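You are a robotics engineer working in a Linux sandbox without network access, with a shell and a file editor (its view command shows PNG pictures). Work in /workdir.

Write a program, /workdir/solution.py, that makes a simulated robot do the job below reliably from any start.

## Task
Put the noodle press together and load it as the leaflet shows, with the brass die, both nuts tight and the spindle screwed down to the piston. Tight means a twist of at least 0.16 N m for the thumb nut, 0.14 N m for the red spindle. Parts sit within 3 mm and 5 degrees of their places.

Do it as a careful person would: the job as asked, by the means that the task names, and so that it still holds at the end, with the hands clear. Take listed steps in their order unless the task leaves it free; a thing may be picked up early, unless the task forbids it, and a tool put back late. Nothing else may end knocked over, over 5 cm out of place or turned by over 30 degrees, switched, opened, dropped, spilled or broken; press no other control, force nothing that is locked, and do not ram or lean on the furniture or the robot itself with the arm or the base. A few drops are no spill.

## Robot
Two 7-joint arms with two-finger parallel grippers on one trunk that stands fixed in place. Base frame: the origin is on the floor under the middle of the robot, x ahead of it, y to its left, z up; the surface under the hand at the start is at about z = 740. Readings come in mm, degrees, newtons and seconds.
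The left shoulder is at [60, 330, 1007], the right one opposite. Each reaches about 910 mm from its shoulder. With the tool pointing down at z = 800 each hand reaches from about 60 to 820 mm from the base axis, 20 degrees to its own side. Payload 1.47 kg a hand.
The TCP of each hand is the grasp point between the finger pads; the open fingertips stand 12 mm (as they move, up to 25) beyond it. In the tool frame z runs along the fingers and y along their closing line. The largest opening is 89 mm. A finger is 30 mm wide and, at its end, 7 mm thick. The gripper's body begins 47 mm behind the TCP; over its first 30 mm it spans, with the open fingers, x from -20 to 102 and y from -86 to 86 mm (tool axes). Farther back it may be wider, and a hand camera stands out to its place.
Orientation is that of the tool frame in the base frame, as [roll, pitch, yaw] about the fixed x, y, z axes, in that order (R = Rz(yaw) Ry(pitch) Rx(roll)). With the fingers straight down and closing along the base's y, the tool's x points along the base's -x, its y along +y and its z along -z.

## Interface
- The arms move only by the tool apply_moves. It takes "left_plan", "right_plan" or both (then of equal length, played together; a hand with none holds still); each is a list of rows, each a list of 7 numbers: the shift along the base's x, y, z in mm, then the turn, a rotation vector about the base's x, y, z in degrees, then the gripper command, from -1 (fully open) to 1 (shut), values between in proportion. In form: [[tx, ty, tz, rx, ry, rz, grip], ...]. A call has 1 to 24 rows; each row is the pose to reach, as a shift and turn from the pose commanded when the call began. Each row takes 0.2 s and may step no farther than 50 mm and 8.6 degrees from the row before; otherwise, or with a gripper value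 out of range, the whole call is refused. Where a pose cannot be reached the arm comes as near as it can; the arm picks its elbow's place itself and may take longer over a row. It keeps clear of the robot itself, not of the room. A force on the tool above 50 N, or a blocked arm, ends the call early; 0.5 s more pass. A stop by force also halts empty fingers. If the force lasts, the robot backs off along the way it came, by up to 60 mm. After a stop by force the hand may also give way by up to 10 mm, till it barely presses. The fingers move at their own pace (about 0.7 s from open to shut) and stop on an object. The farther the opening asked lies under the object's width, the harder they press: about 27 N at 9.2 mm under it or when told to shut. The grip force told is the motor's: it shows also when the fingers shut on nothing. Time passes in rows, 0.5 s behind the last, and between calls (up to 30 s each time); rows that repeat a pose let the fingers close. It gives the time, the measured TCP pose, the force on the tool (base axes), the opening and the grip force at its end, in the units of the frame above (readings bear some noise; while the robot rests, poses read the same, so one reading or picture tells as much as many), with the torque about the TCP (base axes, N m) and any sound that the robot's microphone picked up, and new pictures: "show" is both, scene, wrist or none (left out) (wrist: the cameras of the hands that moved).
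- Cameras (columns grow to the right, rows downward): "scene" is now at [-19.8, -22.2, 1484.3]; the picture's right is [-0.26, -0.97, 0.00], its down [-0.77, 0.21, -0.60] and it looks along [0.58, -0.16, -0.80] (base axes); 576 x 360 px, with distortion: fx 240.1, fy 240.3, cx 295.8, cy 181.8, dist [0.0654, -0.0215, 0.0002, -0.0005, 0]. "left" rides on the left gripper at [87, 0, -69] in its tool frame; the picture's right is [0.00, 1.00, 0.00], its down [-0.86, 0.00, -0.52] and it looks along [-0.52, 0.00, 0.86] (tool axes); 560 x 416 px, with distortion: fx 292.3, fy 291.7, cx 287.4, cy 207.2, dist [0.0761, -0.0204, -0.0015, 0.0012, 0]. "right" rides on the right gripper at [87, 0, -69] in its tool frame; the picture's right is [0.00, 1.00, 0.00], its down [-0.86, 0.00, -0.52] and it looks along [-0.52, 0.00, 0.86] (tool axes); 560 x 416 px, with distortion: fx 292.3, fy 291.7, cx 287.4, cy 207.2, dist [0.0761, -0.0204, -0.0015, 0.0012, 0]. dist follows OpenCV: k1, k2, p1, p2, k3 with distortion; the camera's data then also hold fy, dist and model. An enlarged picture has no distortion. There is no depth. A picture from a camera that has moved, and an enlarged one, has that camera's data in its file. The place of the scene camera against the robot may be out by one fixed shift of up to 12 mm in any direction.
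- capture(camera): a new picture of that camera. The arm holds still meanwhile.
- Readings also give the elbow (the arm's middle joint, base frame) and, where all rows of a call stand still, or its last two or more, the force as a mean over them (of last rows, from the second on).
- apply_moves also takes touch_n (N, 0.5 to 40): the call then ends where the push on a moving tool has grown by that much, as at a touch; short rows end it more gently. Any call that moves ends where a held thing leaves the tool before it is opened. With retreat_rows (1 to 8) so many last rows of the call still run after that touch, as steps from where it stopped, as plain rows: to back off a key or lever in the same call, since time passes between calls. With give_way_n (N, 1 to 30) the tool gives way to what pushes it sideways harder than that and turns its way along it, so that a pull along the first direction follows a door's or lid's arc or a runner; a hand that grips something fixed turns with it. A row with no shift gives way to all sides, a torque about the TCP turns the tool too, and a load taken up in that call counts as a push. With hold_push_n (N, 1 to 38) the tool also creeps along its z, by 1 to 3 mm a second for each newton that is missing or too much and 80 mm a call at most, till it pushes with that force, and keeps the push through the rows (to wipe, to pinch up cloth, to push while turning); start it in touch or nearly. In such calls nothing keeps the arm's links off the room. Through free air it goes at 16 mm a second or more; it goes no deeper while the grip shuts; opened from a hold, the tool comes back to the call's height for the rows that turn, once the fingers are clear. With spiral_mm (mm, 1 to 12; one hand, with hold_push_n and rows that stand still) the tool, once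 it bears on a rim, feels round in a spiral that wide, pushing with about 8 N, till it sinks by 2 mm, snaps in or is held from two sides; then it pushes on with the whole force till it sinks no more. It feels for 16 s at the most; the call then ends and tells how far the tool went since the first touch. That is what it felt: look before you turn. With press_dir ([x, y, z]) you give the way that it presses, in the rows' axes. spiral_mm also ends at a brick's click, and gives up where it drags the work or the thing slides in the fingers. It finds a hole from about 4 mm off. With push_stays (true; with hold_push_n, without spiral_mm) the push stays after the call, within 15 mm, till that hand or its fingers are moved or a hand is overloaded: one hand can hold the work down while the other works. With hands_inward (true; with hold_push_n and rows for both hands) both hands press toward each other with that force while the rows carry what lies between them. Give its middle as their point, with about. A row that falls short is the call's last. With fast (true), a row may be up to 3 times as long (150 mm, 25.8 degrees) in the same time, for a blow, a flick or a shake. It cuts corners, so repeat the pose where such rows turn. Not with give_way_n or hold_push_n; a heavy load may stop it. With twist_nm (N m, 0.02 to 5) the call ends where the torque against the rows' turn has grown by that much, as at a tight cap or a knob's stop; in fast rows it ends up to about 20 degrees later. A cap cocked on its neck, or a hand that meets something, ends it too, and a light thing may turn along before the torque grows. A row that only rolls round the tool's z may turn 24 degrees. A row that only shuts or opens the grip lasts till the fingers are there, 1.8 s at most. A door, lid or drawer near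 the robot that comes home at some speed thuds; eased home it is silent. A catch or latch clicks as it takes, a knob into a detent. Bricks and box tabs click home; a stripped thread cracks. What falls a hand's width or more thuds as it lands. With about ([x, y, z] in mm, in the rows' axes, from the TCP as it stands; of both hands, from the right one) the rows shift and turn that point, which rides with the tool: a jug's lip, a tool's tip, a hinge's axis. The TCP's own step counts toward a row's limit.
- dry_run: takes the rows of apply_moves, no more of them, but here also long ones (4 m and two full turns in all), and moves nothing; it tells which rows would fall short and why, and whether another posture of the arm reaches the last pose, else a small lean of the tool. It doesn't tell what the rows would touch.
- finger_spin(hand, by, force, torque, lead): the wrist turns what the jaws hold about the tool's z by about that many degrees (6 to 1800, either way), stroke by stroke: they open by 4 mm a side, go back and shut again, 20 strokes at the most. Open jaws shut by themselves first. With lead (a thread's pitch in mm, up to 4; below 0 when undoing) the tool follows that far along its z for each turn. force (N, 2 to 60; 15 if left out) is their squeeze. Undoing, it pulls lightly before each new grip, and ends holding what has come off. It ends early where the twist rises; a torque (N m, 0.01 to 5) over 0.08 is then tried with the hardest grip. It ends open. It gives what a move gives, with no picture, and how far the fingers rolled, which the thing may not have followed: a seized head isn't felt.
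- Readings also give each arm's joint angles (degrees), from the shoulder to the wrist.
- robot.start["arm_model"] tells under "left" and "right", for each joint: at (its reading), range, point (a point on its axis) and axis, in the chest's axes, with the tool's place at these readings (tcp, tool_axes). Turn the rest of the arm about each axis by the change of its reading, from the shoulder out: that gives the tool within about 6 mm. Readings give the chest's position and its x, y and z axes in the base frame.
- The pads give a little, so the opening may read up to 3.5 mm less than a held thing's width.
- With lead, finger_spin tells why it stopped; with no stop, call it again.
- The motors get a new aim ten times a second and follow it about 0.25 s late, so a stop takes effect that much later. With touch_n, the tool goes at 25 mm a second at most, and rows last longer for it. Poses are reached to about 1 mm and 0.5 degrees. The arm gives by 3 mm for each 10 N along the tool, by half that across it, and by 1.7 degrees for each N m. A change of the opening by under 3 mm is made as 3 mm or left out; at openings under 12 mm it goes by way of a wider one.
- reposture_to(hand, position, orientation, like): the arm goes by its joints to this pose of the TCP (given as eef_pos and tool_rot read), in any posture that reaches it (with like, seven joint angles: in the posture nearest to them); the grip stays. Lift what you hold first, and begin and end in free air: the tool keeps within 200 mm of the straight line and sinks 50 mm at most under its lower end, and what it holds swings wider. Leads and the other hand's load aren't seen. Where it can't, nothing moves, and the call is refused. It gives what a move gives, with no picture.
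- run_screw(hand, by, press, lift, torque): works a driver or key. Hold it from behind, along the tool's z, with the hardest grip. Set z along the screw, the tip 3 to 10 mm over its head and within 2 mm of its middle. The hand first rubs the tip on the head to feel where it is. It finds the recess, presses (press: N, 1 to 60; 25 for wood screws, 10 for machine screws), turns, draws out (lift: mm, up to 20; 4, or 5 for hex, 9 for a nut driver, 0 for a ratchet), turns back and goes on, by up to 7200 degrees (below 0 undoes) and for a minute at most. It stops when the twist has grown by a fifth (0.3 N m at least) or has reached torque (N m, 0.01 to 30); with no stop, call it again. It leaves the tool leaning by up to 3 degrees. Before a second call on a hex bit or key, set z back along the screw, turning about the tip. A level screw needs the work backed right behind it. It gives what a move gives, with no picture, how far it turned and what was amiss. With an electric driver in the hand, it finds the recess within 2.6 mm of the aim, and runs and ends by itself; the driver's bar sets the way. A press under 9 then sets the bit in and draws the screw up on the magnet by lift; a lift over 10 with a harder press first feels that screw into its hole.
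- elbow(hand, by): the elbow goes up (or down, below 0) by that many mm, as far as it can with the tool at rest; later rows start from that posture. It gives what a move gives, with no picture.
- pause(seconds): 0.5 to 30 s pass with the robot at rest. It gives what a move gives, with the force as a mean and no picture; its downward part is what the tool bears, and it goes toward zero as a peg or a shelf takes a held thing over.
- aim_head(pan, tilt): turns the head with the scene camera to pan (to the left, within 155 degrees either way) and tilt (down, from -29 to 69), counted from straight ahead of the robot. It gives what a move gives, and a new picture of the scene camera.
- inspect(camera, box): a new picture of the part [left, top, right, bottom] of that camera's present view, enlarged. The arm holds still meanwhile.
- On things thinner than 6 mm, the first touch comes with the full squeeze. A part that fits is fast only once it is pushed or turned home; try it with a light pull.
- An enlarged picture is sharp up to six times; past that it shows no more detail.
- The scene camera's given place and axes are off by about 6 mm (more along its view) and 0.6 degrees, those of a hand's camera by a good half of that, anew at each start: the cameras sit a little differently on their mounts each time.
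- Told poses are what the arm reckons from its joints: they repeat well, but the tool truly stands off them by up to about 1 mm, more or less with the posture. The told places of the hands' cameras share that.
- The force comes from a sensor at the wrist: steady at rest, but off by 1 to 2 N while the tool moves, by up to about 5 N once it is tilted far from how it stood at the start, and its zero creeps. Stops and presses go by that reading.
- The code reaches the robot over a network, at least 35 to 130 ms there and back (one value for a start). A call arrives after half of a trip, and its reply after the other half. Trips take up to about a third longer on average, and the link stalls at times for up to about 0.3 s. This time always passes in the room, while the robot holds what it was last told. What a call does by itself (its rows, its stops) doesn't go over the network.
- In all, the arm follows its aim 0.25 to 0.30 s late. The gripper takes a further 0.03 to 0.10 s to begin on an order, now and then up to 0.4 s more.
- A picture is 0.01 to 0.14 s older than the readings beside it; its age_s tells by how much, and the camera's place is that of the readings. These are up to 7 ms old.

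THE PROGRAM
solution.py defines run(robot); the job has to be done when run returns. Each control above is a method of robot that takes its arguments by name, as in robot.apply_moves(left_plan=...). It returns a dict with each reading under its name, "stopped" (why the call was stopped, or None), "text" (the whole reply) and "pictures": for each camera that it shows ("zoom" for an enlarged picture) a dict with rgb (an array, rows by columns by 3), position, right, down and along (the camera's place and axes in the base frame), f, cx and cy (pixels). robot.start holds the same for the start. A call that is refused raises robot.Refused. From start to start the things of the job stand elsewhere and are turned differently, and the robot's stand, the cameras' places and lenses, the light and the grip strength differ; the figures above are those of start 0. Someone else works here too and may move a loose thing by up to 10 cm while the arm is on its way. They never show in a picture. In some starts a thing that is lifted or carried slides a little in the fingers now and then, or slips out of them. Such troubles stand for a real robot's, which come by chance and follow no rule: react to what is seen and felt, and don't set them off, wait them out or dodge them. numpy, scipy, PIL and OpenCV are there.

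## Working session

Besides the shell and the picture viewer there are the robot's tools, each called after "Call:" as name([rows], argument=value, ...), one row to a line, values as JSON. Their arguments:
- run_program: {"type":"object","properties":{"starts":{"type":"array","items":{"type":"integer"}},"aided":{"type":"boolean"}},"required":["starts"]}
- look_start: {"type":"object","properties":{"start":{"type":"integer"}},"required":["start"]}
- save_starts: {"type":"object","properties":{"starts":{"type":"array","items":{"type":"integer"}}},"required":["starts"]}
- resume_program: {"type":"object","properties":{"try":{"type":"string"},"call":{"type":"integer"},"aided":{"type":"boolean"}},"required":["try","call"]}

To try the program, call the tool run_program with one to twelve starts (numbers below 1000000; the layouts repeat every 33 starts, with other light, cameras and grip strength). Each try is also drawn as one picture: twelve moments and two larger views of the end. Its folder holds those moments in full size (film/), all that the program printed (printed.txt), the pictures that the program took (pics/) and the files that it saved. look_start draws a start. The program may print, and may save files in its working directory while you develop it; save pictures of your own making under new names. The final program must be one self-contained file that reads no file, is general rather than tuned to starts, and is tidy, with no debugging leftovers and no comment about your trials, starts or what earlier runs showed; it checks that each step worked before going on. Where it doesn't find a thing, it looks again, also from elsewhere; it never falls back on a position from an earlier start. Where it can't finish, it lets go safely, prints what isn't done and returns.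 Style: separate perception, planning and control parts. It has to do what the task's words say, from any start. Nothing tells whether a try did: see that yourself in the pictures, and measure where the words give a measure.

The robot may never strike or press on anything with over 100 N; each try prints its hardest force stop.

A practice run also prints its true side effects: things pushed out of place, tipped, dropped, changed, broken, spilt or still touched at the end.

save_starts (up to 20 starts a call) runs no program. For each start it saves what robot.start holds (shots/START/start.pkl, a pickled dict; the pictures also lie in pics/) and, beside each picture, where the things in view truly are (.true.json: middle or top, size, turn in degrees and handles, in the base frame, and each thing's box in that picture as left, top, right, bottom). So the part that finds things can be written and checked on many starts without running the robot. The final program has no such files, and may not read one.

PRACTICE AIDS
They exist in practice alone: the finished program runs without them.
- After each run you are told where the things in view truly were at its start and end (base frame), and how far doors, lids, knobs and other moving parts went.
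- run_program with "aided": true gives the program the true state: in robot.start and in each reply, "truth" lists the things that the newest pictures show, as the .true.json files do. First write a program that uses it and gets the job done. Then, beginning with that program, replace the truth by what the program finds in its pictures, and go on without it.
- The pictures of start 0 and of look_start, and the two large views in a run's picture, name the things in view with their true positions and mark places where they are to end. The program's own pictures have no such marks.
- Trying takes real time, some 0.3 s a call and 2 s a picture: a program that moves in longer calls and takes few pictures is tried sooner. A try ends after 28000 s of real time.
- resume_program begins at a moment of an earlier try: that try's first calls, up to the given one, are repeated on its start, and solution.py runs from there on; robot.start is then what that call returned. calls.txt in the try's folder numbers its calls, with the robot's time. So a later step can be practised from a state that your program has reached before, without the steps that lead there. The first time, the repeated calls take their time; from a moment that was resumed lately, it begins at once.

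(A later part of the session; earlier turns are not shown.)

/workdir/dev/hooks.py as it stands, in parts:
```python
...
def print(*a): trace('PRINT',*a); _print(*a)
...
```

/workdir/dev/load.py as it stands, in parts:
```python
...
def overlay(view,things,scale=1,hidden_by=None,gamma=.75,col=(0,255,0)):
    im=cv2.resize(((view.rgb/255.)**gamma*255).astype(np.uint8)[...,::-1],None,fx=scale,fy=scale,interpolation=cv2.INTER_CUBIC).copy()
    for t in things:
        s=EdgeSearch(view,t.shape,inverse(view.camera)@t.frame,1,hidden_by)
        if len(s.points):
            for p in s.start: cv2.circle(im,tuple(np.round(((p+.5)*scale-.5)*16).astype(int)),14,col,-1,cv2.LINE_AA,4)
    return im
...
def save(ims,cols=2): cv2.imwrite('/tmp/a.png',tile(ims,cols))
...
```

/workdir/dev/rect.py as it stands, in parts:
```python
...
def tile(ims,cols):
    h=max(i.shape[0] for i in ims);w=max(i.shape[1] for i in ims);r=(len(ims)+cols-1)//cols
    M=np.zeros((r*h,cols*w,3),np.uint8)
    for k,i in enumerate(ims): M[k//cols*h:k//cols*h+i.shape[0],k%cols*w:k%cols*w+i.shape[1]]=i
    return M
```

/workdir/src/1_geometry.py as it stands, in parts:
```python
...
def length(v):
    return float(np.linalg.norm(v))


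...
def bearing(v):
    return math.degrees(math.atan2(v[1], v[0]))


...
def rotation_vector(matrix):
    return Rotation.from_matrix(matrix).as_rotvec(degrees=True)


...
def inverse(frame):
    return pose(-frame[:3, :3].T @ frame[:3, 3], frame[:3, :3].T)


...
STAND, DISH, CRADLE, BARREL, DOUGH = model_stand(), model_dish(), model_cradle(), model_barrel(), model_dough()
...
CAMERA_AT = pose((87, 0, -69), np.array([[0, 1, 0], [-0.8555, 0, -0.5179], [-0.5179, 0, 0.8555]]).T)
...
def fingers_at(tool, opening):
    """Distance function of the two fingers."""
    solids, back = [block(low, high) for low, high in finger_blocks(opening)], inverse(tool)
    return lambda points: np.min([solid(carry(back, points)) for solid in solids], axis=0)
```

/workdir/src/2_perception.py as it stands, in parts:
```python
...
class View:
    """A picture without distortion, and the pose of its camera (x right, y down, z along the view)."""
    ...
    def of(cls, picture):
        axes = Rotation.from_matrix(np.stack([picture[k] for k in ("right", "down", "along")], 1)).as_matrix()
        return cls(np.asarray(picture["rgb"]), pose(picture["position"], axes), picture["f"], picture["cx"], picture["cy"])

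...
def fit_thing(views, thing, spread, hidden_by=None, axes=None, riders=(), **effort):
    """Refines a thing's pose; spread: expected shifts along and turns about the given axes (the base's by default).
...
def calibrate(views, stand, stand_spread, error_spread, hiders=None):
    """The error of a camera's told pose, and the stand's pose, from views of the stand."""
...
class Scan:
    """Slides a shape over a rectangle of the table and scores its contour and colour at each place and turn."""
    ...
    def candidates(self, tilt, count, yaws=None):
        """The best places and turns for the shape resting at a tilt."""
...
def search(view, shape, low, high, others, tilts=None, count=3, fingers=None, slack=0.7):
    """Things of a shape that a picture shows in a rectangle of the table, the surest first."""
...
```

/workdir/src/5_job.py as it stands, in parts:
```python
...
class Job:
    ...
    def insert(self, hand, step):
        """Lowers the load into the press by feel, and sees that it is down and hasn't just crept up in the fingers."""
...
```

```bash
cd /workdir; grep -v "   found\|   J \|ease" runs/024_start1/log.txt | cut -c1-190 | sed -n 1,135p
```

```text
[18 40s] calibrated right [-1.63 -2.57 -4.14] [-0.25 -0.05  0.28] 0.32 [625.78  -1.6  740.  ] 90.94
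[28 63s] calibrated left [ 0.92 -1.45 -4.01] [ 0.17 -0.3   0.07] 0.53 [629.02  -6.84 740.  ] 91.07
[37 72s] head [ -2.59   0.08 -12.97] [-0.55  0.59  0.31] 0.68
[37 72s] == step 0
[37 72s] plans dish [('Carry', (2.6), 'left', (0, 0, 180))]
[39 87s] look dish [(([-2.07,  0.13,  0.66]), 0.87, 2.0, 0.42, 0.0), (([-7.86, 19.95,  2.05]), 0.45, 1.2, 0.0, 180.0)]
[39 87s]       err [-0.43  0.51 -1.57]
[44 95s] closed dish 7.00 27.9 push [-0.2  0.   0.1]
[46 96s]       err [-0.98  0.63 -1.21]
[46 96s] load [-0.48  1.11 -0.43] [ 0.12 -0.4   0.  ] 0.76
[49 105s]       err [ 0.48  1.32 -1.2 ]
[49 105s] load [ 0.11  0.13 -0.05] [-0.06 -0.16  0.  ] 0.75
[50 105s] press [ 0.08  0.74 -0.24] 0.27 0.53
[54 110s] lower left -1.28
[55 110s]       err [ 0.66  0.89 -1.13]
[55 110s] load [ 0.05 -0.07  0.  ] [-0.03 -0.03  0.  ] 0.76
[55 110s] inserted -1.19
[58 114s] press [-0.63 -0.5  -1.36] 0.59 0.54
[59 114s] placed dish [-0.32  0.23 -0.29] 0.25 0.89
[59 114s]       err [ 0.26  0.07 -1.59]
[59 114s] == step 1
[59 114s] plans cradle [('Carry', (7.7), 'left', (0, 0, 180))]
[61 120s] look cradle [(([-1.11,  0.33,  1.72]), 0.69, 1.44, 0.22, 0.0)]
[61 120s]       err [-0.1  -0.08 -0.39]
[66 128s] closed cradle 17.90 27.5 push [-1.4 -0.3  2. ]
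[67 129s] STOP apply_moves stopped in row 5 (left hand): the held thing left the tool; the commanded pose is now the measured one
[67 129s] PRINT setback: the cradle slipped in the left hand
[67 129s] == step 1
[68 130s] lost cradle at [782.21 217.96 787.61]
[73 140s] plans cradle [('Carry', (7.2), 'left', (0, 0, 180))]
[77 149s] look cradle [(([0.54, 0.82, 0.52]), 0.69, 1.53, 0.24, 0.0)]
[77 149s]       err [ 0.18  0.64 -0.45]
[82 156s] closed cradle 17.90 28.3 push [ 0.2 -0.1 -0. ]
[84 158s]       err [ 0.03  0.49 -1.02]
[84 158s] load [-0.64  0.2   0.02] [0.67 0.87 0.21] 0.60
[87 165s]       err [ 0.45  0.08 -0.89]
[87 165s] load [-0.11 -0.04 -0.12] [-0.17 -0.48 -0.45] 0.60
[88 165s] press [1.17 0.33 1.31] -0.88 0.47
[93 179s] lower left -0.51
[94 179s]       err [-0.61  0.63 -0.24]
[94 179s] load [ 0.18  0.19 -0.51] [0.47 0.33 0.57] 0.63
[94 179s] inserted 0.05
[97 183s] press [-0.31  0.25 -0.29] 0.05 0.50
[98 183s] placed cradle [-0.08  0.16  0.35] 1.61 0.55
[98 183s]       err [-0.83  0.9  -0.23]
[98 183s] == step 2
[98 183s] plans brass die [('Carry', (4.9), 'left', (0, 0, 0))]
[101 192s] look brass die [(([-0.93, -0.53,  0.21]), 0.87, 2.16, 0.64, 0.0), (([-2.86, -2.05,  0.35]), 0.63, 1.88, 0.55, 180.0)]
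[101 192s]       err [-0.27 -0.89  0.2 ]
[106 200s] closed brass die 56.60 27.1 push [ 0.2 -0.1 -0.1]
[108 201s]       err [-0.82 -1.03  0.71]
[108 201s] load [-0.13  0.32 -0.11] [-0.22 -0.25  0.  ] 0.82
[111 211s]       err [-1.12  1.04 -0.23]
[111 211s] load [0.16 0.04 0.14] [-0.04  0.09  0.  ] 0.80
[112 211s] press [-0.32 -0.06 -0.45] 0.04 0.49
[116 217s] lower left 1.30
[122 222s]       err [-0.37  0.48  0.47]
[122 222s] load [ 0.25  0.21 -0.21] [ 0.07  0.03 -0.  ] 0.79
[122 222s] inserted 1.50
[125 226s] press [-0.03 -0.12 -0.01] -0.08 0.53
[126 226s] placed brass die [-0.28 -0.49  0.78] 0.43 0.82
[126 226s]       err [-0.6   0.49 -0.26]
[126 226s] == step 3
[126 226s] plans barrel [('Carry', (2.0), 'right', (0, -5, 0))]
[129 237s] look barrel [(([ 5.19, -2.51,  2.01]), 0.79, 1.87, 0.57, 0.0)]
[129 237s]       err [ 4.26 -2.9   1.4 ]
[134 244s] closed barrel 48.00 27.6 push [0.3 0.4 0.2]
[136 246s]       err [ 5.52 -2.29  2.03]
[136 246s] load [ 0.63  3.29 -0.86] [ 0.13 -0.33  0.01] 0.89
[137 248s] STOP apply_moves stopped in row 8 (right hand): the held thing left the tool; the commanded pose is now the measured one
[137 248s] PRINT setback: the barrel slipped in the right hand
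[137 248s] == step 3
[138 249s] lost barrel at [ 740.03 -311.71  919.23]
[149 260s] plans barrel [('Carry', (1.8), 'left', (0, -5, 0))]
[151 269s] look barrel []
[152 269s] look wider barrel [(([-132.05,  -87.24,  -10.28]), 0.35, 1.16, 0.58, 90.0), (([47.06, 34.83,  0.62]), 0.37, 1.09, 0.1, 0.0)]
[152 269s]       err [-358.6   413.      0.24]
[152 269s] PRINT setback: the barrel isn't where it was seen
[152 269s] == step 3
[154 275s] plans barrel [('Carry', (1.9), 'left', (0, -5, 0))]
[156 280s] look barrel []
[157 280s] look wider barrel []
[157 280s] PRINT setback: the barrel isn't where it was seen
[157 280s] == step 3
[169 300s] plans barrel [('Carry', (1.9), 'left', (0, -5, 0))]
[171 306s] look barrel []
[172 306s] look wider barrel []
[172 306s] PRINT setback: the barrel isn't where it was seen
[172 306s] == step 3
[190 344s] plans barrel [('Carry', (1.9), 'left', (0, -5, 0))]
[192 349s] look barrel []
[193 349s] look wider barrel []
[193 349s] PRINT setback: the barrel isn't where it was seen
[193 349s] == step 3
[195 354s] plans barrel [('Carry', (1.9), 'left', (0, -5, 0))]
[197 359s] look barrel []
[198 359s] look wider barrel []
[198 359s] PRINT setback: the barrel isn't where it was seen
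[198 359s] == step 3
[236 442s] plans barrel [('Carry', (10.7), 'right', (0, -45, 180))]
[240 452s] look barrel [(([ 1.69, 11.05, -1.64]), 0.7, 1.46, 0.02, 90.0)]
[240 452s]       err [ 3.06  3.12 -0.45]
[245 460s] closed barrel 47.20 27.6 push [0.3 0.3 0.2]
[247 462s]       err [1.89 1.85 4.35]
[247 462s] load [ 1.89  2.06 -4.19] [ 0.12 -2.07 -0.12] 0.62
[251 471s]       err [-3.73  3.48 -2.56]
[251 471s] load [ 1.55  0.36 -0.06] [-0.22  1.59  0.21] 0.81
[252 471s] press [-4.    3.92 -0.96] -0.14 0.48
[256 477s] lower left -0.24
[257 477s]       err [-4.08  3.32 -2.14]
[257 477s] load [-0.4   0.43 -0.15] [-0.07  0.61  0.07] 0.82
[257 477s] inserted 0.16
[260 481s] press [-0.09  0.14 -0.42] 0.17 0.46
[261 481s] placed barrel [ 0.65 -0.31  0.49] 0.87 0.80
[261 481s]       err [-3.64  4.34 -2.23]
[261 481s] == step 4
[261 481s] plans dough [('Carry', (4.1), 'right', (0, 5, 180))]
[264 492s] look dough [(([-4.08, -3.  ,  6.06]), 0.8, 1.65, 0.31, 0.4)]
[264 492s]       err [-0.24 -5.69  0.61]
[270 501s] STOP apply_moves stopped in row 1 (right hand): the held thing left the tool; the commanded pose is now the measured one
[270 501s] closed dough 34.30 5.3 push [ 0.3  0.1 -0.2]
[272 502s]       err [ 0.78 -5.55  1.48]
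[272 502s] load [-0.03  1.51 -0.47] [ 0.84  0.13 -0.05] 0.67
[275 510s]       err [4.92 1.77 1.47]
[275 510s] load [ 0.04  0.39 -0.35] [-0.43  0.   -0.13] 0.78
[276 510s] press [ 2.31 -0.9   2.21] -0.13 0.19
[277 510s] press wider [(([-58.3 , -85.34,   2.18]), 0.19820909202098846), (([ 2.42, -2.19,  2.18]), 0.2974133789539337)]
[277 510s] PRINT setback: the press stands elsewhere than before
[277 510s] == step 4
[279 514s]       err [5.08 1.59 1.51]
[279 514s] load [-0.    0.24 -0.14] [-0.36  0.05 -0.08] 0.81
[281 516s]       err [5.49 1.91 1.48]
[281 516s] load [ 0.1   0.01 -0.1 ] [-0.41  0.05 -0.05] 0.81
[282 516s] press [ 0.61 -0.09  0.2 ] 0.47 0.30
[283 516s] press wider [(([-51.23, -55.96,   1.22]), 0.21232810616493225), (([-81.54,  46.59,   0.82]), 0.12419836968183517)]
```

```bash
cd /workdir; cat dev/load.py; ls runs/024_start1/pics | head -30; head -c 600 runs/024_start1/pics/$(ls runs/024_start1/pics | grep json | sed -n 6p); grep -h "calibrated\|head" runs/024_start[34]/log.txt | cut -c1-150; grep "found" runs/024_start1/log.txt | cut -c1-120
```

```text
import glob,pickle,sys,time,os
for f in sorted(glob.glob('/workdir/src/[0-9]_*.py')): exec(compile(open(f).read(),f,'exec'))
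np.set_printoptions(precision=2,suppress=True,linewidth=170)
sys.path.insert(0,'/workdir/dev')
from rect import tile
NAMES={'noodle press stand':STAND,'noodle dish':DISH,'wooden cradle':CRADLE,'brass die':DIE,'slotted steel die':STEEL_DIE,'steel barrel':BARREL,'rice dough':DOUGH,'piston':PISTON,'cross bar':BAR,'thumb nut':NUT,'red spindle':SPINDLE,'spindle rest':REST,'dough board':BOARD}
def truth_thing(t):
    sh=NAMES[t['name']]; c=t['centre']
    return Thing(sh,pose((c[0],c[1],t['foot_top_z'][0]),rotation(Z*t['yaw'])))
def overlay(view,things,scale=1,hidden_by=None,gamma=.75,col=(0,255,0)):
    im=cv2.resize(((view.rgb/255.)**gamma*255).astype(np.uint8)[...,::-1],None,fx=scale,fy=scale,interpolation=cv2.INTER_CUBIC).copy()
    for t in things:
        s=EdgeSearch(view,t.shape,inverse(view.camera)@t.frame,1,hidden_by)
        if len(s.points):
            for p in s.start: cv2.circle(im,tuple(np.round(((p+.5)*scale-.5)*16).astype(int)),14,col,-1,cv2.LINE_AA,4)
    return im
SHAPES={s.name:s for s in ON_TABLE+[LEAFLET,TABLE]}
class Shot:
    def __init__(s,run,n):
        f=glob.glob('/workdir/runs/%s*/v%03d_*.pkl'%(run,n))[0]; d=s.d=pickle.load(open(f,'rb')); th=lambda t:t and Thing(SHAPES[t[0]],t[1])
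        s.view=View(cv2.imdecode(d['png'],1),*d['cam']); s.things=[th(t) for t in d['things']]; s.press=[s.things[i] for i in d['press']]; s.scene=Scene(th(d['table']),s.things)
        s.shown=[th(t) for t in d['shown']]; s.side=min(SIDES,key=lambda k:length((d['tools'][k][0]@CAMERA_AT)[:3,3]-s.view.eye))
        s.tool,s.opening=d['tools'][s.side]; s.fingers=fingers_at(s.tool,s.opening); s.load=th(d['hands'][s.side][1]); s.held=s.load and Thing(s.load.shape,s.tool@s.load.frame)
def save(ims,cols=2): cv2.imwrite('/tmp/a.png',tile(ims,cols))
def rectify(view,frame,z,x0,x1,y0,y1,s=14):
    xs=np.arange(x0,x1,1/s); ys=np.arange(y0,y1,1/s); P=np.stack(np.broadcast_arrays(xs[None],ys[:,None],z),-1).astype(float)
    px=view.project(carry(frame,P)).astype(np.float32); im=cv2.remap(((view.rgb/255.)**.8*255).astype(np.uint8)[...,::-1],px[...,0],px[...,1],cv2.INTER_CUBIC)
    for x in range(int(np.ceil(x0)),int(x1)):
        for y in range(int(np.ceil(y0)),int(y1)):
            if x%2==0 and y%2==0: cv2.circle(im,(int((x-x0)*s),int((y-y0)*s)),2 if x%10==0 and y%10==0 else 1,(0,255,0) if x%10 or y%10 else (0,0,255),-1)
    return im
000_left.json
000_left.png
000_right.json
000_right.png
000_scene.json
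000_scene.png
008_scene.json
008_scene.png
009_zoom.json
009_zoom.png
014_zoom.json
014_zoom.png
017_zoom.json
017_zoom.png
021_zoom.json
021_zoom.png
023_zoom.json
023_zoom.png
027_zoom.json
027_zoom.png
030_zoom.json
030_zoom.png
034_zoom.json
034_zoom.png
036_zoom.json
036_zoom.png
040_scene.json
040_scene.png
041_zoom.json
041_zoom.png
{"position": [447.9, 113.7, 1008.7], "right": [0.5033, 0.8641, -0.0049], "down": [0.5563, -0.3198, 0.767], "along": [0.6612, -0.3888, -0.6417], "f": 309.1, "cx": 278.7, "cy": 200.4, "age_s": 0.051}[17 39s] calibrated left [-4.69  0.31  2.69] [-0.01  0.19  0.07] 0.59 [598.95 -51.55 740.  ] 169.28
[30 68s] calibrated right [-2.53  0.5  -5.58] [-0.12  0.21 -0.39] 0.60 [599.54 -51.47 740.  ] 169.30
[38 74s] head [-3.37  3.24 15.48] [-0.32  0.51 -0.76] 0.41
[17 39s] calibrated left [ -0.71  -0.37 -10.93] [ 0.07 -0.29 -0.22] 0.58 [ 503.96 -102.62  740.  ] 78.92
[27 64s] calibrated right [ 3.4   4.64 -2.45] [ 0.17 -0.13  0.24] 0.55 [ 504.12 -103.2   740.  ] 78.54
[36 72s] head [-7.75  2.6  11.8 ] [ 0.04  0.27 -0.23] 0.65
[37 72s]    found spindle rest [ 652.34 -350.53  754.26] 0 0.85 2.17 0.84
[37 72s]    found dish [602.64 199.38 756.77] 0 0.75 2.16 0.80
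[37 72s]    found piston [473.98 -94.99 756.83] 0 0.77 2.05 0.75
[37 72s]    found dough [ 493.85 -333.7   765.55] 0 0.80 2.02 0.70
[37 72s]    found cradle [784.02 217.59 745.9 ] 0 0.81 1.98 0.74
[37 72s]    found steel die [598.84 406.01 749.86] 0 0.62 1.87 0.82
[37 72s]    found brass die [582.67 325.65 750.  ] 0 0.53 1.80 0.80
[37 72s]    found thumb nut [ 449.74 -178.75  748.39] 0 0.57 1.73 0.75
[37 72s]    found cross bar [ 591.39 -252.45  748.64] 0 0.66 1.66 0.55
[37 72s]    found barrel [ 746.07 -302.39  774.4 ] 0 0.58 1.63 0.60
[37 72s]    found dough board [ 468.22 -354.23  742.54] 0 0.72 1.63 0.37
[37 72s]    found spindle [ 577.   -434.07  755.49] 72 0.64 1.59 0.78
[37 72s]    found thumb nut [ 724.05 -166.65  748.05] 0 0.55 1.58 0.71
[73 140s]    found cradle [780.64 217.81 747.04] 0 0.73 1.74 0.56
[149 260s]    found barrel [552.45 375.24 774.52] 0 0.39 1.33 0.45
[154 275s]    found barrel [589.72 364.31 774.2 ] 0 0.40 1.35 0.62
[169 300s]    found barrel [599.31 350.47 773.92] 0 0.44 1.38 0.52
[190 344s]    found barrel [616.79 406.02 774.99] 0 0.44 1.46 0.64
[195 354s]    found barrel [620.14 375.6  774.47] 0 0.44 1.29 0.52
[236 442s]    found barrel [ 780.37 -132.92  765.19] 90 0.51 1.38 0.24
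```

```bash
cd /workdir; grep -v "   found\|   J \|ease" runs/024_start3/log.txt | cut -c1-190 | sed -n '/step 1/,$p' | grep -v "err\|press" | head -60 | tail -42; ls runs/024_start3/*.jpg | sed 's/.*\///' | tr '\n' ' '
```

```text
[101 180s] load [-1.22  0.52 -0.5 ] [-0.39 -1.6   0.5 ] 0.71
[101 180s] inserted 0.28
[105 183s] placed cradle [ 0.38  0.06 -0.17] 0.98 0.62
[105 183s] == step 2
[105 183s] plans brass die [('Carry', (4.9), 'left', (0, 0, 0))]
[107 188s] look brass die [(([-9.11,  2.7 ,  0.21]), 0.89, 2.27, 0.86, 0.0), (([-11.63,   3.41,   0.39]), 0.64, 2.01, 0.82, 180.0)]
[112 196s] closed brass die 56.40 25.7 push [-0.  -0.3 -0.3]
[114 198s] load [-0.36 -0.18  0.2 ] [-0.02 -0.28  0.  ] 0.85
[117 205s] load [ 0.06 -0.27  0.14] [ 0.08 -0.05  0.  ] 0.84
[122 212s] lower left -0.18
[123 212s] load [-0.09  0.28 -0.39] [-0.01 -0.24  0.  ] 0.84
[123 212s] inserted 0.20
[127 215s] placed brass die [ 0.3  -0.15  0.29] 0.25 0.88
[127 215s] == step 3
[127 215s] plans barrel [('Carry', (1.6), 'right', (0, 0, 180))]
[132 228s] look barrel [(([-13.52,   4.54,  -0.38]), 0.86, 1.97, 0.39, 0.0)]
[132 228s] PRINT setback: the barrel lies differently than seen before
[132 228s] == step 3
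[132 228s] plans barrel [('Carry', (1.6), 'right', (0, 0, 0))]
[134 230s] look barrel [(([-0.31,  0.28, -0.06]), 0.92, 2.1, 0.5, 0.0)]
[139 238s] closed barrel 47.60 24.9 push [0.1 0.3 0.1]
[141 240s] load [-3.92 -0.08 -6.14] [  0.08 -36.17   0.03] 0.45
[144 249s] load [ 0.79 -0.05 -5.28] [ 0.46 -0.18 -0.63] 0.45
[149 255s] lower left 9.84
[164 270s] load [ 0.38 -0.22 -0.1 ] [-0.45 -1.51 -0.35] 0.29
[169 278s] PRINT setback: the barrel isn't seen in the right hand
[169 278s] == step 3
[171 279s] load [ 1.18 -0.16  0.63] [-0.26 -0.35 -0.2 ] 0.31
[171 279s] PRINT setback: the barrel isn't seen in the right hand
[171 279s] == step 3
[173 282s] load [ 1.16 -0.1   0.67] [-0.33 -0.4  -0.25] 0.32
[173 282s] PRINT setback: the barrel isn't seen in the right hand
[173 282s] == step 3
[175 284s] load [ 1.26 -0.19  0.84] [-0.2  -0.18 -0.15] 0.31
[175 284s] PRINT setback: the barrel isn't seen in the right hand
[175 284s] == step 3
[177 287s] load [ 1.2  -0.16  0.65] [-0.28 -0.47 -0.21] 0.31
[177 287s] PRINT setback: the barrel isn't seen in the right hand
[177 287s] == step 3
[179 290s] load [ 1.1  -0.24  0.75] [-0.14 -0.44 -0.1 ] 0.31
[179 290s] PRINT setback: the barrel isn't seen in the right hand
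[179 290s] == step 3
v001_head.jpg v002_look.jpg v003_load.jpg v004_load.jpg v005_press.jpg v006_load.jpg v007_press.jpg v008_placed.jpg v009_look.jpg v010_look.jpg v011_search.jpg v012_search.jpg v013_look.jpg v014_load.jpg v015_load.jpg v016_press.jpg v017_load.jpg v018_press.jpg v019_placed.jpg v020_look.jpg v021_load.jpg v022_load.jpg v023_press.jpg v024_load.jpg v025_press.jpg v026_placed.jpg v027_look.jpg v028_look.jpg v029_load.jpg v030_load.jpg v031_press.jpg v032_load.jpg v033_load.jpg v034_load.jpg v035_load.jpg v036_load.jpg v037_load.jpg v038_load.jpg v039_load.jpg v040_load.jpg v041_load.jpg 
```

```bash
cd /workdir; python3 - <<'E'
import cv2,glob,sys
sys.path.insert(0,'dev'); from rect import tile
fs=[glob.glob('runs/024_start3/v%03d*.jpg'%n)[0] for n in (28,29,30,32)]
import re
s=sorted(glob.glob('runs/024_start1/v*search.jpg')); print([f[-15:-11] for f in s])
fs+=[s[1],s[2],s[3],s[4],s[-1]]
cv2.imwrite('/tmp/a.png',tile([cv2.resize(cv2.imread(f),(500,372),interpolation=cv2.INTER_AREA) for f in fs],3))
E
```

```text
['v010', 'v027', 'v028', 'v031', 'v034', 'v035', 'v036', 'v039', 'v040', 'v041', 'v042', 'v043', 'v044', 'v047', 'v050', 'v051', 'v052', 'v053', 'v054', 'v055', 'v056', 'v057', 'v058', 'v059', 'v060', 'v061']
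```

View /tmp/a.png

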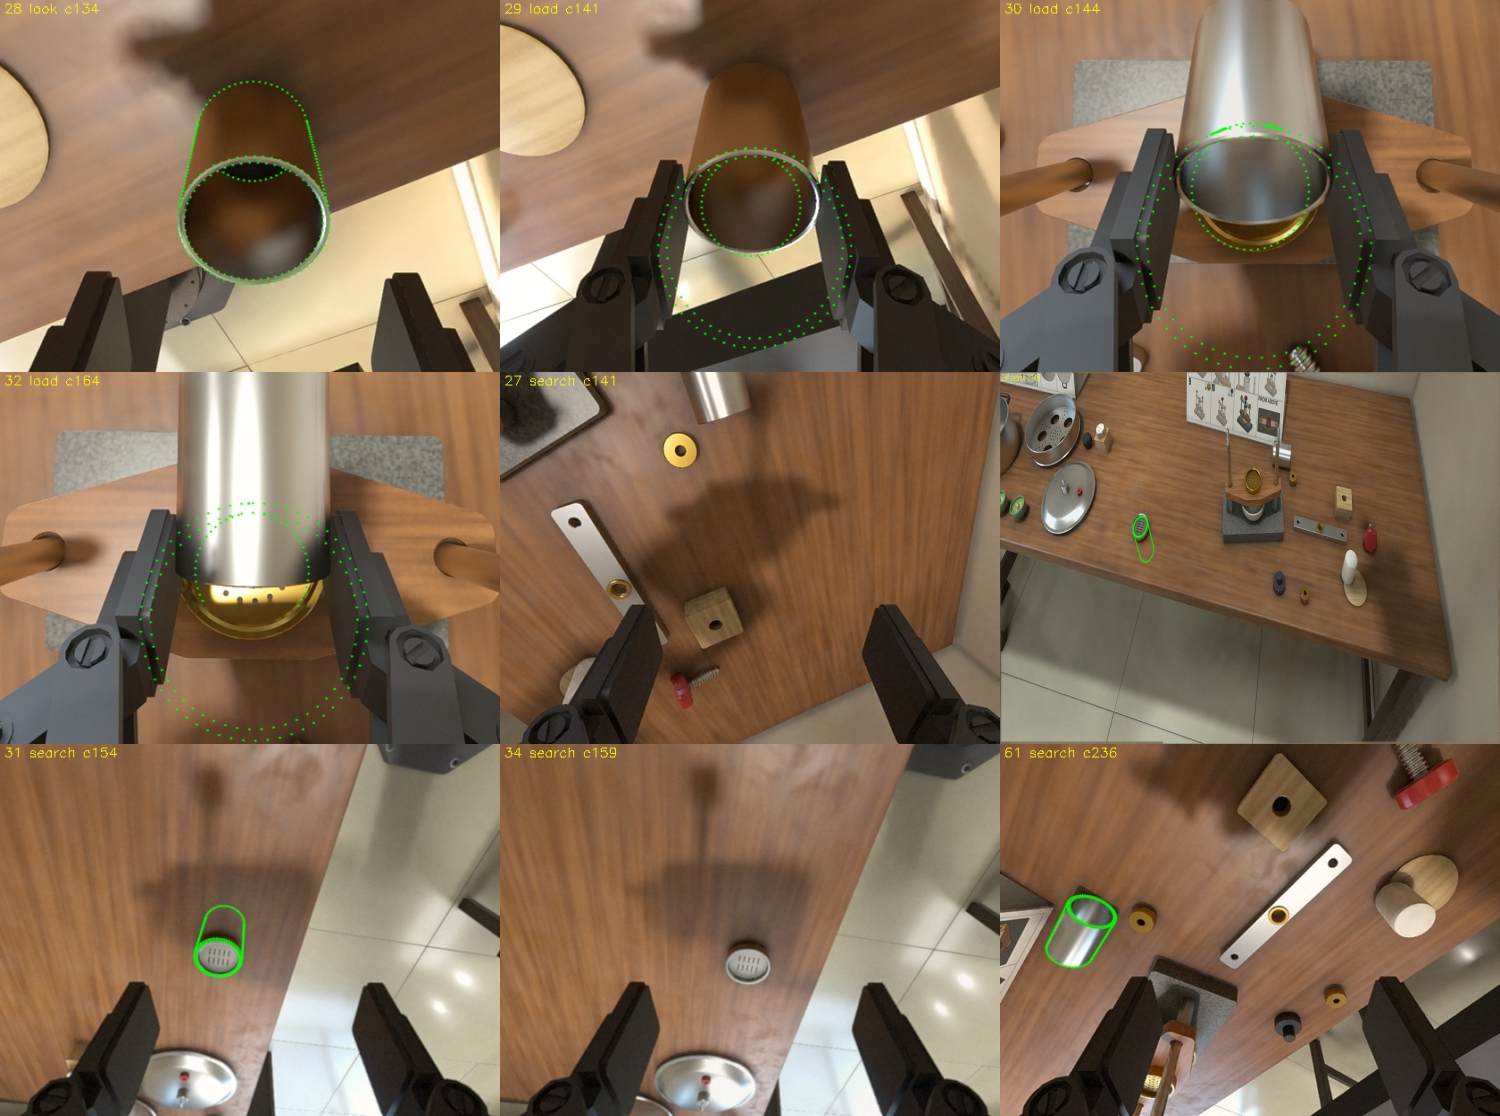

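```bash
cd /workdir; grep -v "   found\|   J \|ease\|err\|stroke 180" runs/024_start4/log.txt | cut -c1-170 | sed -n '/step 4/,$p' | head -78
```

```text
[136 233s] == step 4
[136 233s] plans dough [('Carry', (4.4), 'right', (0, 10, 0))]
[139 242s] look dough [(([-0.36,  1.34,  2.13]), 0.82, 1.72, 0.49, 8.7)]
[145 251s] closed dough 33.50 3.9 push [-0.5 -0.3  2.3]
[147 252s] load [-0.03  0.57 -0.3 ] [ 0.62  0.96 -0.08] 0.73
[147 252s] PRINT setback: the dough can't be put as it sits in the fingers
[147 252s] == step 4
[149 254s] load [0.04 0.08 0.02] [ 0.12 -0.06  0.03] 0.74
[152 260s] load [0.21 0.14 0.01] [0.21 0.   0.01] 0.71
[156 267s] plans dough [('Carry', (3.7), 'right', (0, 0, 0))]
[158 269s] look dough [(([0.13, 0.24, 0.09]), 0.84, 2.1, 0.63, 0.0)]
[164 278s] closed dough 33.50 3.5 push [0.4 0.5 1. ]
[166 280s] load [ 0.06  0.24 -0.24] [ 0.18 -0.24 -0.01] 0.69
[168 284s] load [0.32 0.46 0.4 ] [ 0.11  0.22 -0.04] 0.67
[169 284s] press [-0.02 -0.14  0.04] -0.08 0.50
[173 292s] lower left -3.45
[174 292s] load [ 1.94  0.03 -3.22] [  0.1  -10.42   0.05] 0.77
[174 292s] inserted 0.20
[177 296s] press [ 0.23  0.09 -0.27] 0.02 0.50
[178 296s] placed dough [-0.51 -0.1  -0.09] 0.29 0.86
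[178 296s] == step 5
[178 296s] plans piston [('Carry', (3.0), 'right', (0, 0, 0))]
[180 302s] look piston [(([ 1.03, -0.09, -0.07]), 0.87, 1.96, 0.28, 0.0), (([ 6.23, -3.8 ,  0.07]), 0.43, 1.08, 0.17, 180.0)]
[185 309s] closed piston 18.00 24.1 push [0.1 0.  0.1]
[187 311s] load [-0.24  0.21  0.74] [0.21 0.36 0.  ] 0.90
[190 318s] load [-0.55 -0.28 -0.14] [-0.07  0.55  0.  ] 0.77
[191 318s] press [-0.27  0.34  0.64] -0.04 0.51
[195 325s] lower left -0.71
[196 325s] load [ 0.37  0.22 -0.2 ] [ 0.12 -0.5  -0.  ] 0.64
[196 325s] inserted -0.52
[199 328s] press [ 0.02 -0.19 -0.46] -0.17 0.49
[200 328s] placed piston [ 0.64 -0.37 -0.05] 0.79 0.86
[200 328s] == step 6
[200 328s] plans cross bar [('Carry', (3.8), 'right', (0, 0, 0))]
[202 334s] look cross bar [(([ 1.39, -0.24,  1.21]), 0.6, 1.56, 0.51, 0.0), (([ 0.51, -0.04,  0.13]), 0.65, 1.49, 0.53, 180.0), (([-0.77, -8.1 ,  5.79]), 0.58, 1.48, 0.55
[207 341s] closed cross bar 28.00 23.8 push [ 0.3  0.5 -0.2]
[209 343s] load [-0.79  0.19  0.79] [-0.16 -0.11  0.2 ] 0.68
[212 350s] load [-0.02  0.07  0.24] [ 0.06 -0.34 -0.09] 0.64
[213 350s] press [-0.5   0.03  0.27] 0.22 0.43
[217 359s] lower left 0.24
[218 359s] load [-0.02  0.27  0.64] [0.49 0.07 0.04] 0.68
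[218 359s] inserted -0.40
[221 362s] press [-0.08  0.18  0.24] 0.09 0.50
[222 362s] placed cross bar [ 0.17  0.2  -0.71] 0.35 0.64
[222 362s] == step 7
[222 362s] plans thumb nut [('Carry', (4.2), 'right', (0, 5, 0))]
[224 367s] look thumb nut [(([ 0.26, -0.51,  0.29]), 0.82, 2.14, 0.59, 0.0), (([ 0.34, -0.43,  0.28]), 0.54, 1.46, 0.49, 180.0), (([2.56, 2.43, 6.86]), 0.42, 1.3, 0.62, 9
[229 376s] closed thumb nut 30.00 24.0 push [-0.1 -0.1  0. ]
[231 377s] load [ 0.   -0.45 -0.62] [-0.07  0.14  0.01] 0.85
[234 384s] load [-0.07  0.2  -0.01] [ 0.02  0.2  -0.  ] 0.85
[235 384s] press [ 0.13 -0.15 -0.55] -0.13 0.46
[239 390s] lower left -0.33
[240 390s] load [0.13 0.13 0.08] [ 0.01  0.38 -0.  ] 0.86
[240 390s] inserted -0.43
[242 393s]    first turn 45 982.30 [-0.59 -0.79  3.5 ] 0.04
[244 396s]    first turn 45 982.30 [-1.4 -1.4  3.2] 0.04
[246 399s]    first turn 45 981.90 [-2.89 -2.91  3.7 ] 0.01
[248 402s]    first turn 45 981.90 [-4.3 -1.7  5.3] 0.01
[250 404s]    pull 4.20 [ 2.   2.5 -2.7]
[253 408s] strokes right (0, 0, 180) 180 5.50 travel 8.17
[256 415s] press [-0.37  0.3   0.27] -0.01 0.48
[257 415s] on thread [ 0.33  0.75 -0.8 ] 0.81
[262 424s] closed thumb nut 30.00 23.7 push [0.3 0.2 0. ]
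[353 618s]    stroke 83 z 972.40 [ 0.03 -0.42 -0.1 ] twist -0.15
[354 619s]    creep 85 [-0.9  -1.21  0.5 ] twist 0.22
[355 620s]    creep 87 [-1.04 -1.31 -0.2 ] twist 0.19
[356 621s]    creep 89 [-1.07 -1.   -0.4 ] twist 0.29
[359 626s] PRINT the thumb nut is tight at 0.29 N m
[360 626s] press [0.98 3.12 2.3 ] 0.16 0.41
[361 626s] placed thumb nut [ 4.43  1.16 -0.46] 1.24 0.60
[365 637s] press [-2.07 -1.06 -2.68] -3.83 0.28
[366 637s] press wider [(([55.84, 63.45, -3.05]), 0.07958710938692093), (([-27.02, 131.66,  -1.84]), 0.06573322415351868)]
[367 637s] placed thumb nut [ 0.2  -0.36  0.68] 0.27 0.16
[371 652s] press [-1.36 -0.26  0.22] -9.99 0.09
[372 652s] press wider [(([-16.14,  10.03,   0.73]), 0.04647953435778618), (([111.41,  39.7 ,   0.36]), 0.023258844390511513)]
[372 652s] PRINT setback: the press stands elsewhere than before
[372 652s] == step 7
[372 652s] strokes left (0, 5, 0) 45 15.30 travel -0.00
```

```bash
cd /workdir; cat >> dev/load.py <<'E'
import json
def zoom_views(run,first,count):
    fs=sorted(glob.glob('/workdir/runs/%s*/pics/*_zoom.json'%run))[first:first+count]
    return [View.of(dict(json.load(open(f)),rgb=cv2.imread(f[:-4]+'png')[...,::-1].copy())) for f in fs]
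E
cat > dev/c1.py <<'E'
exec(open('/workdir/dev/load.py').read())
trace=lambda *a:0
views=zoom_views('024_start1',1,4); hiders=[fingers_at(v.camera@inverse(CAMERA_AT),89) for v in views]
place=np.array([629,-6.])
for v in views:
    g=Scan(v,STAND,place-130,place+130).candidates(0,1)[0]
    f=fit_thing([v],g,(5,5,5,0,0,2),reach=14.0)
    print(g.frame[:3,3],bearing(g.frame[:3,0]),g.score,f.frame[:3,3],bearing(f.frame[:3,0]),f.score,length(v.eye-g.centre))
for sp in ((3,3,3),(4,4,6)):
    t0=time.time(); e,s=calibrate(views,g,(10,10,3),(*sp,.35,.35,.35),hiders); print(e[:3,3],rotation_vector(e[:3,:3]),s.score,s.frame[:3,3],time.time()-t0)
save([overlay(View(v.rgb,v.camera@e,v.f,*v.centre),[s]) for v in views])
E
python3 dev/c1.py
```

```text
[625.15  -2.43 740.  ] 92.19512176513672 0.951069712638855 [629.34  -1.36 738.76] 91.44398357745274 0.551764965057373 266.24916339354326
[632.57  -9.85 740.  ] 92.19512176513672 0.5797368884086609 [633.23  -4.33 740.52] 91.24778754398947 0.5724828243255615 267.2597460230894
[647.41 -17.27 740.  ] 100.97560882568361 0.565192699432373 [645.77 -10.98 742.51] 100.58633456927603 0.24167031049728394 264.9575425524566
[625.15  -2.43 740.  ] 92.19512176513672 0.7005890011787415 [624.58  -8.33 737.97] 91.31331869732239 0.6035447120666504 271.5576613068076
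[-4.23  1.78  0.58] [-0.14 -0.06  0.13] 0.5392856597900391 [629.1   -6.74 740.  ] 0.6002869606018066
[-4.24  1.79  0.58] [-0.13 -0.06  0.13] 0.5396882891654968 [629.1   -6.74 740.  ] 0.5508301258087158
```

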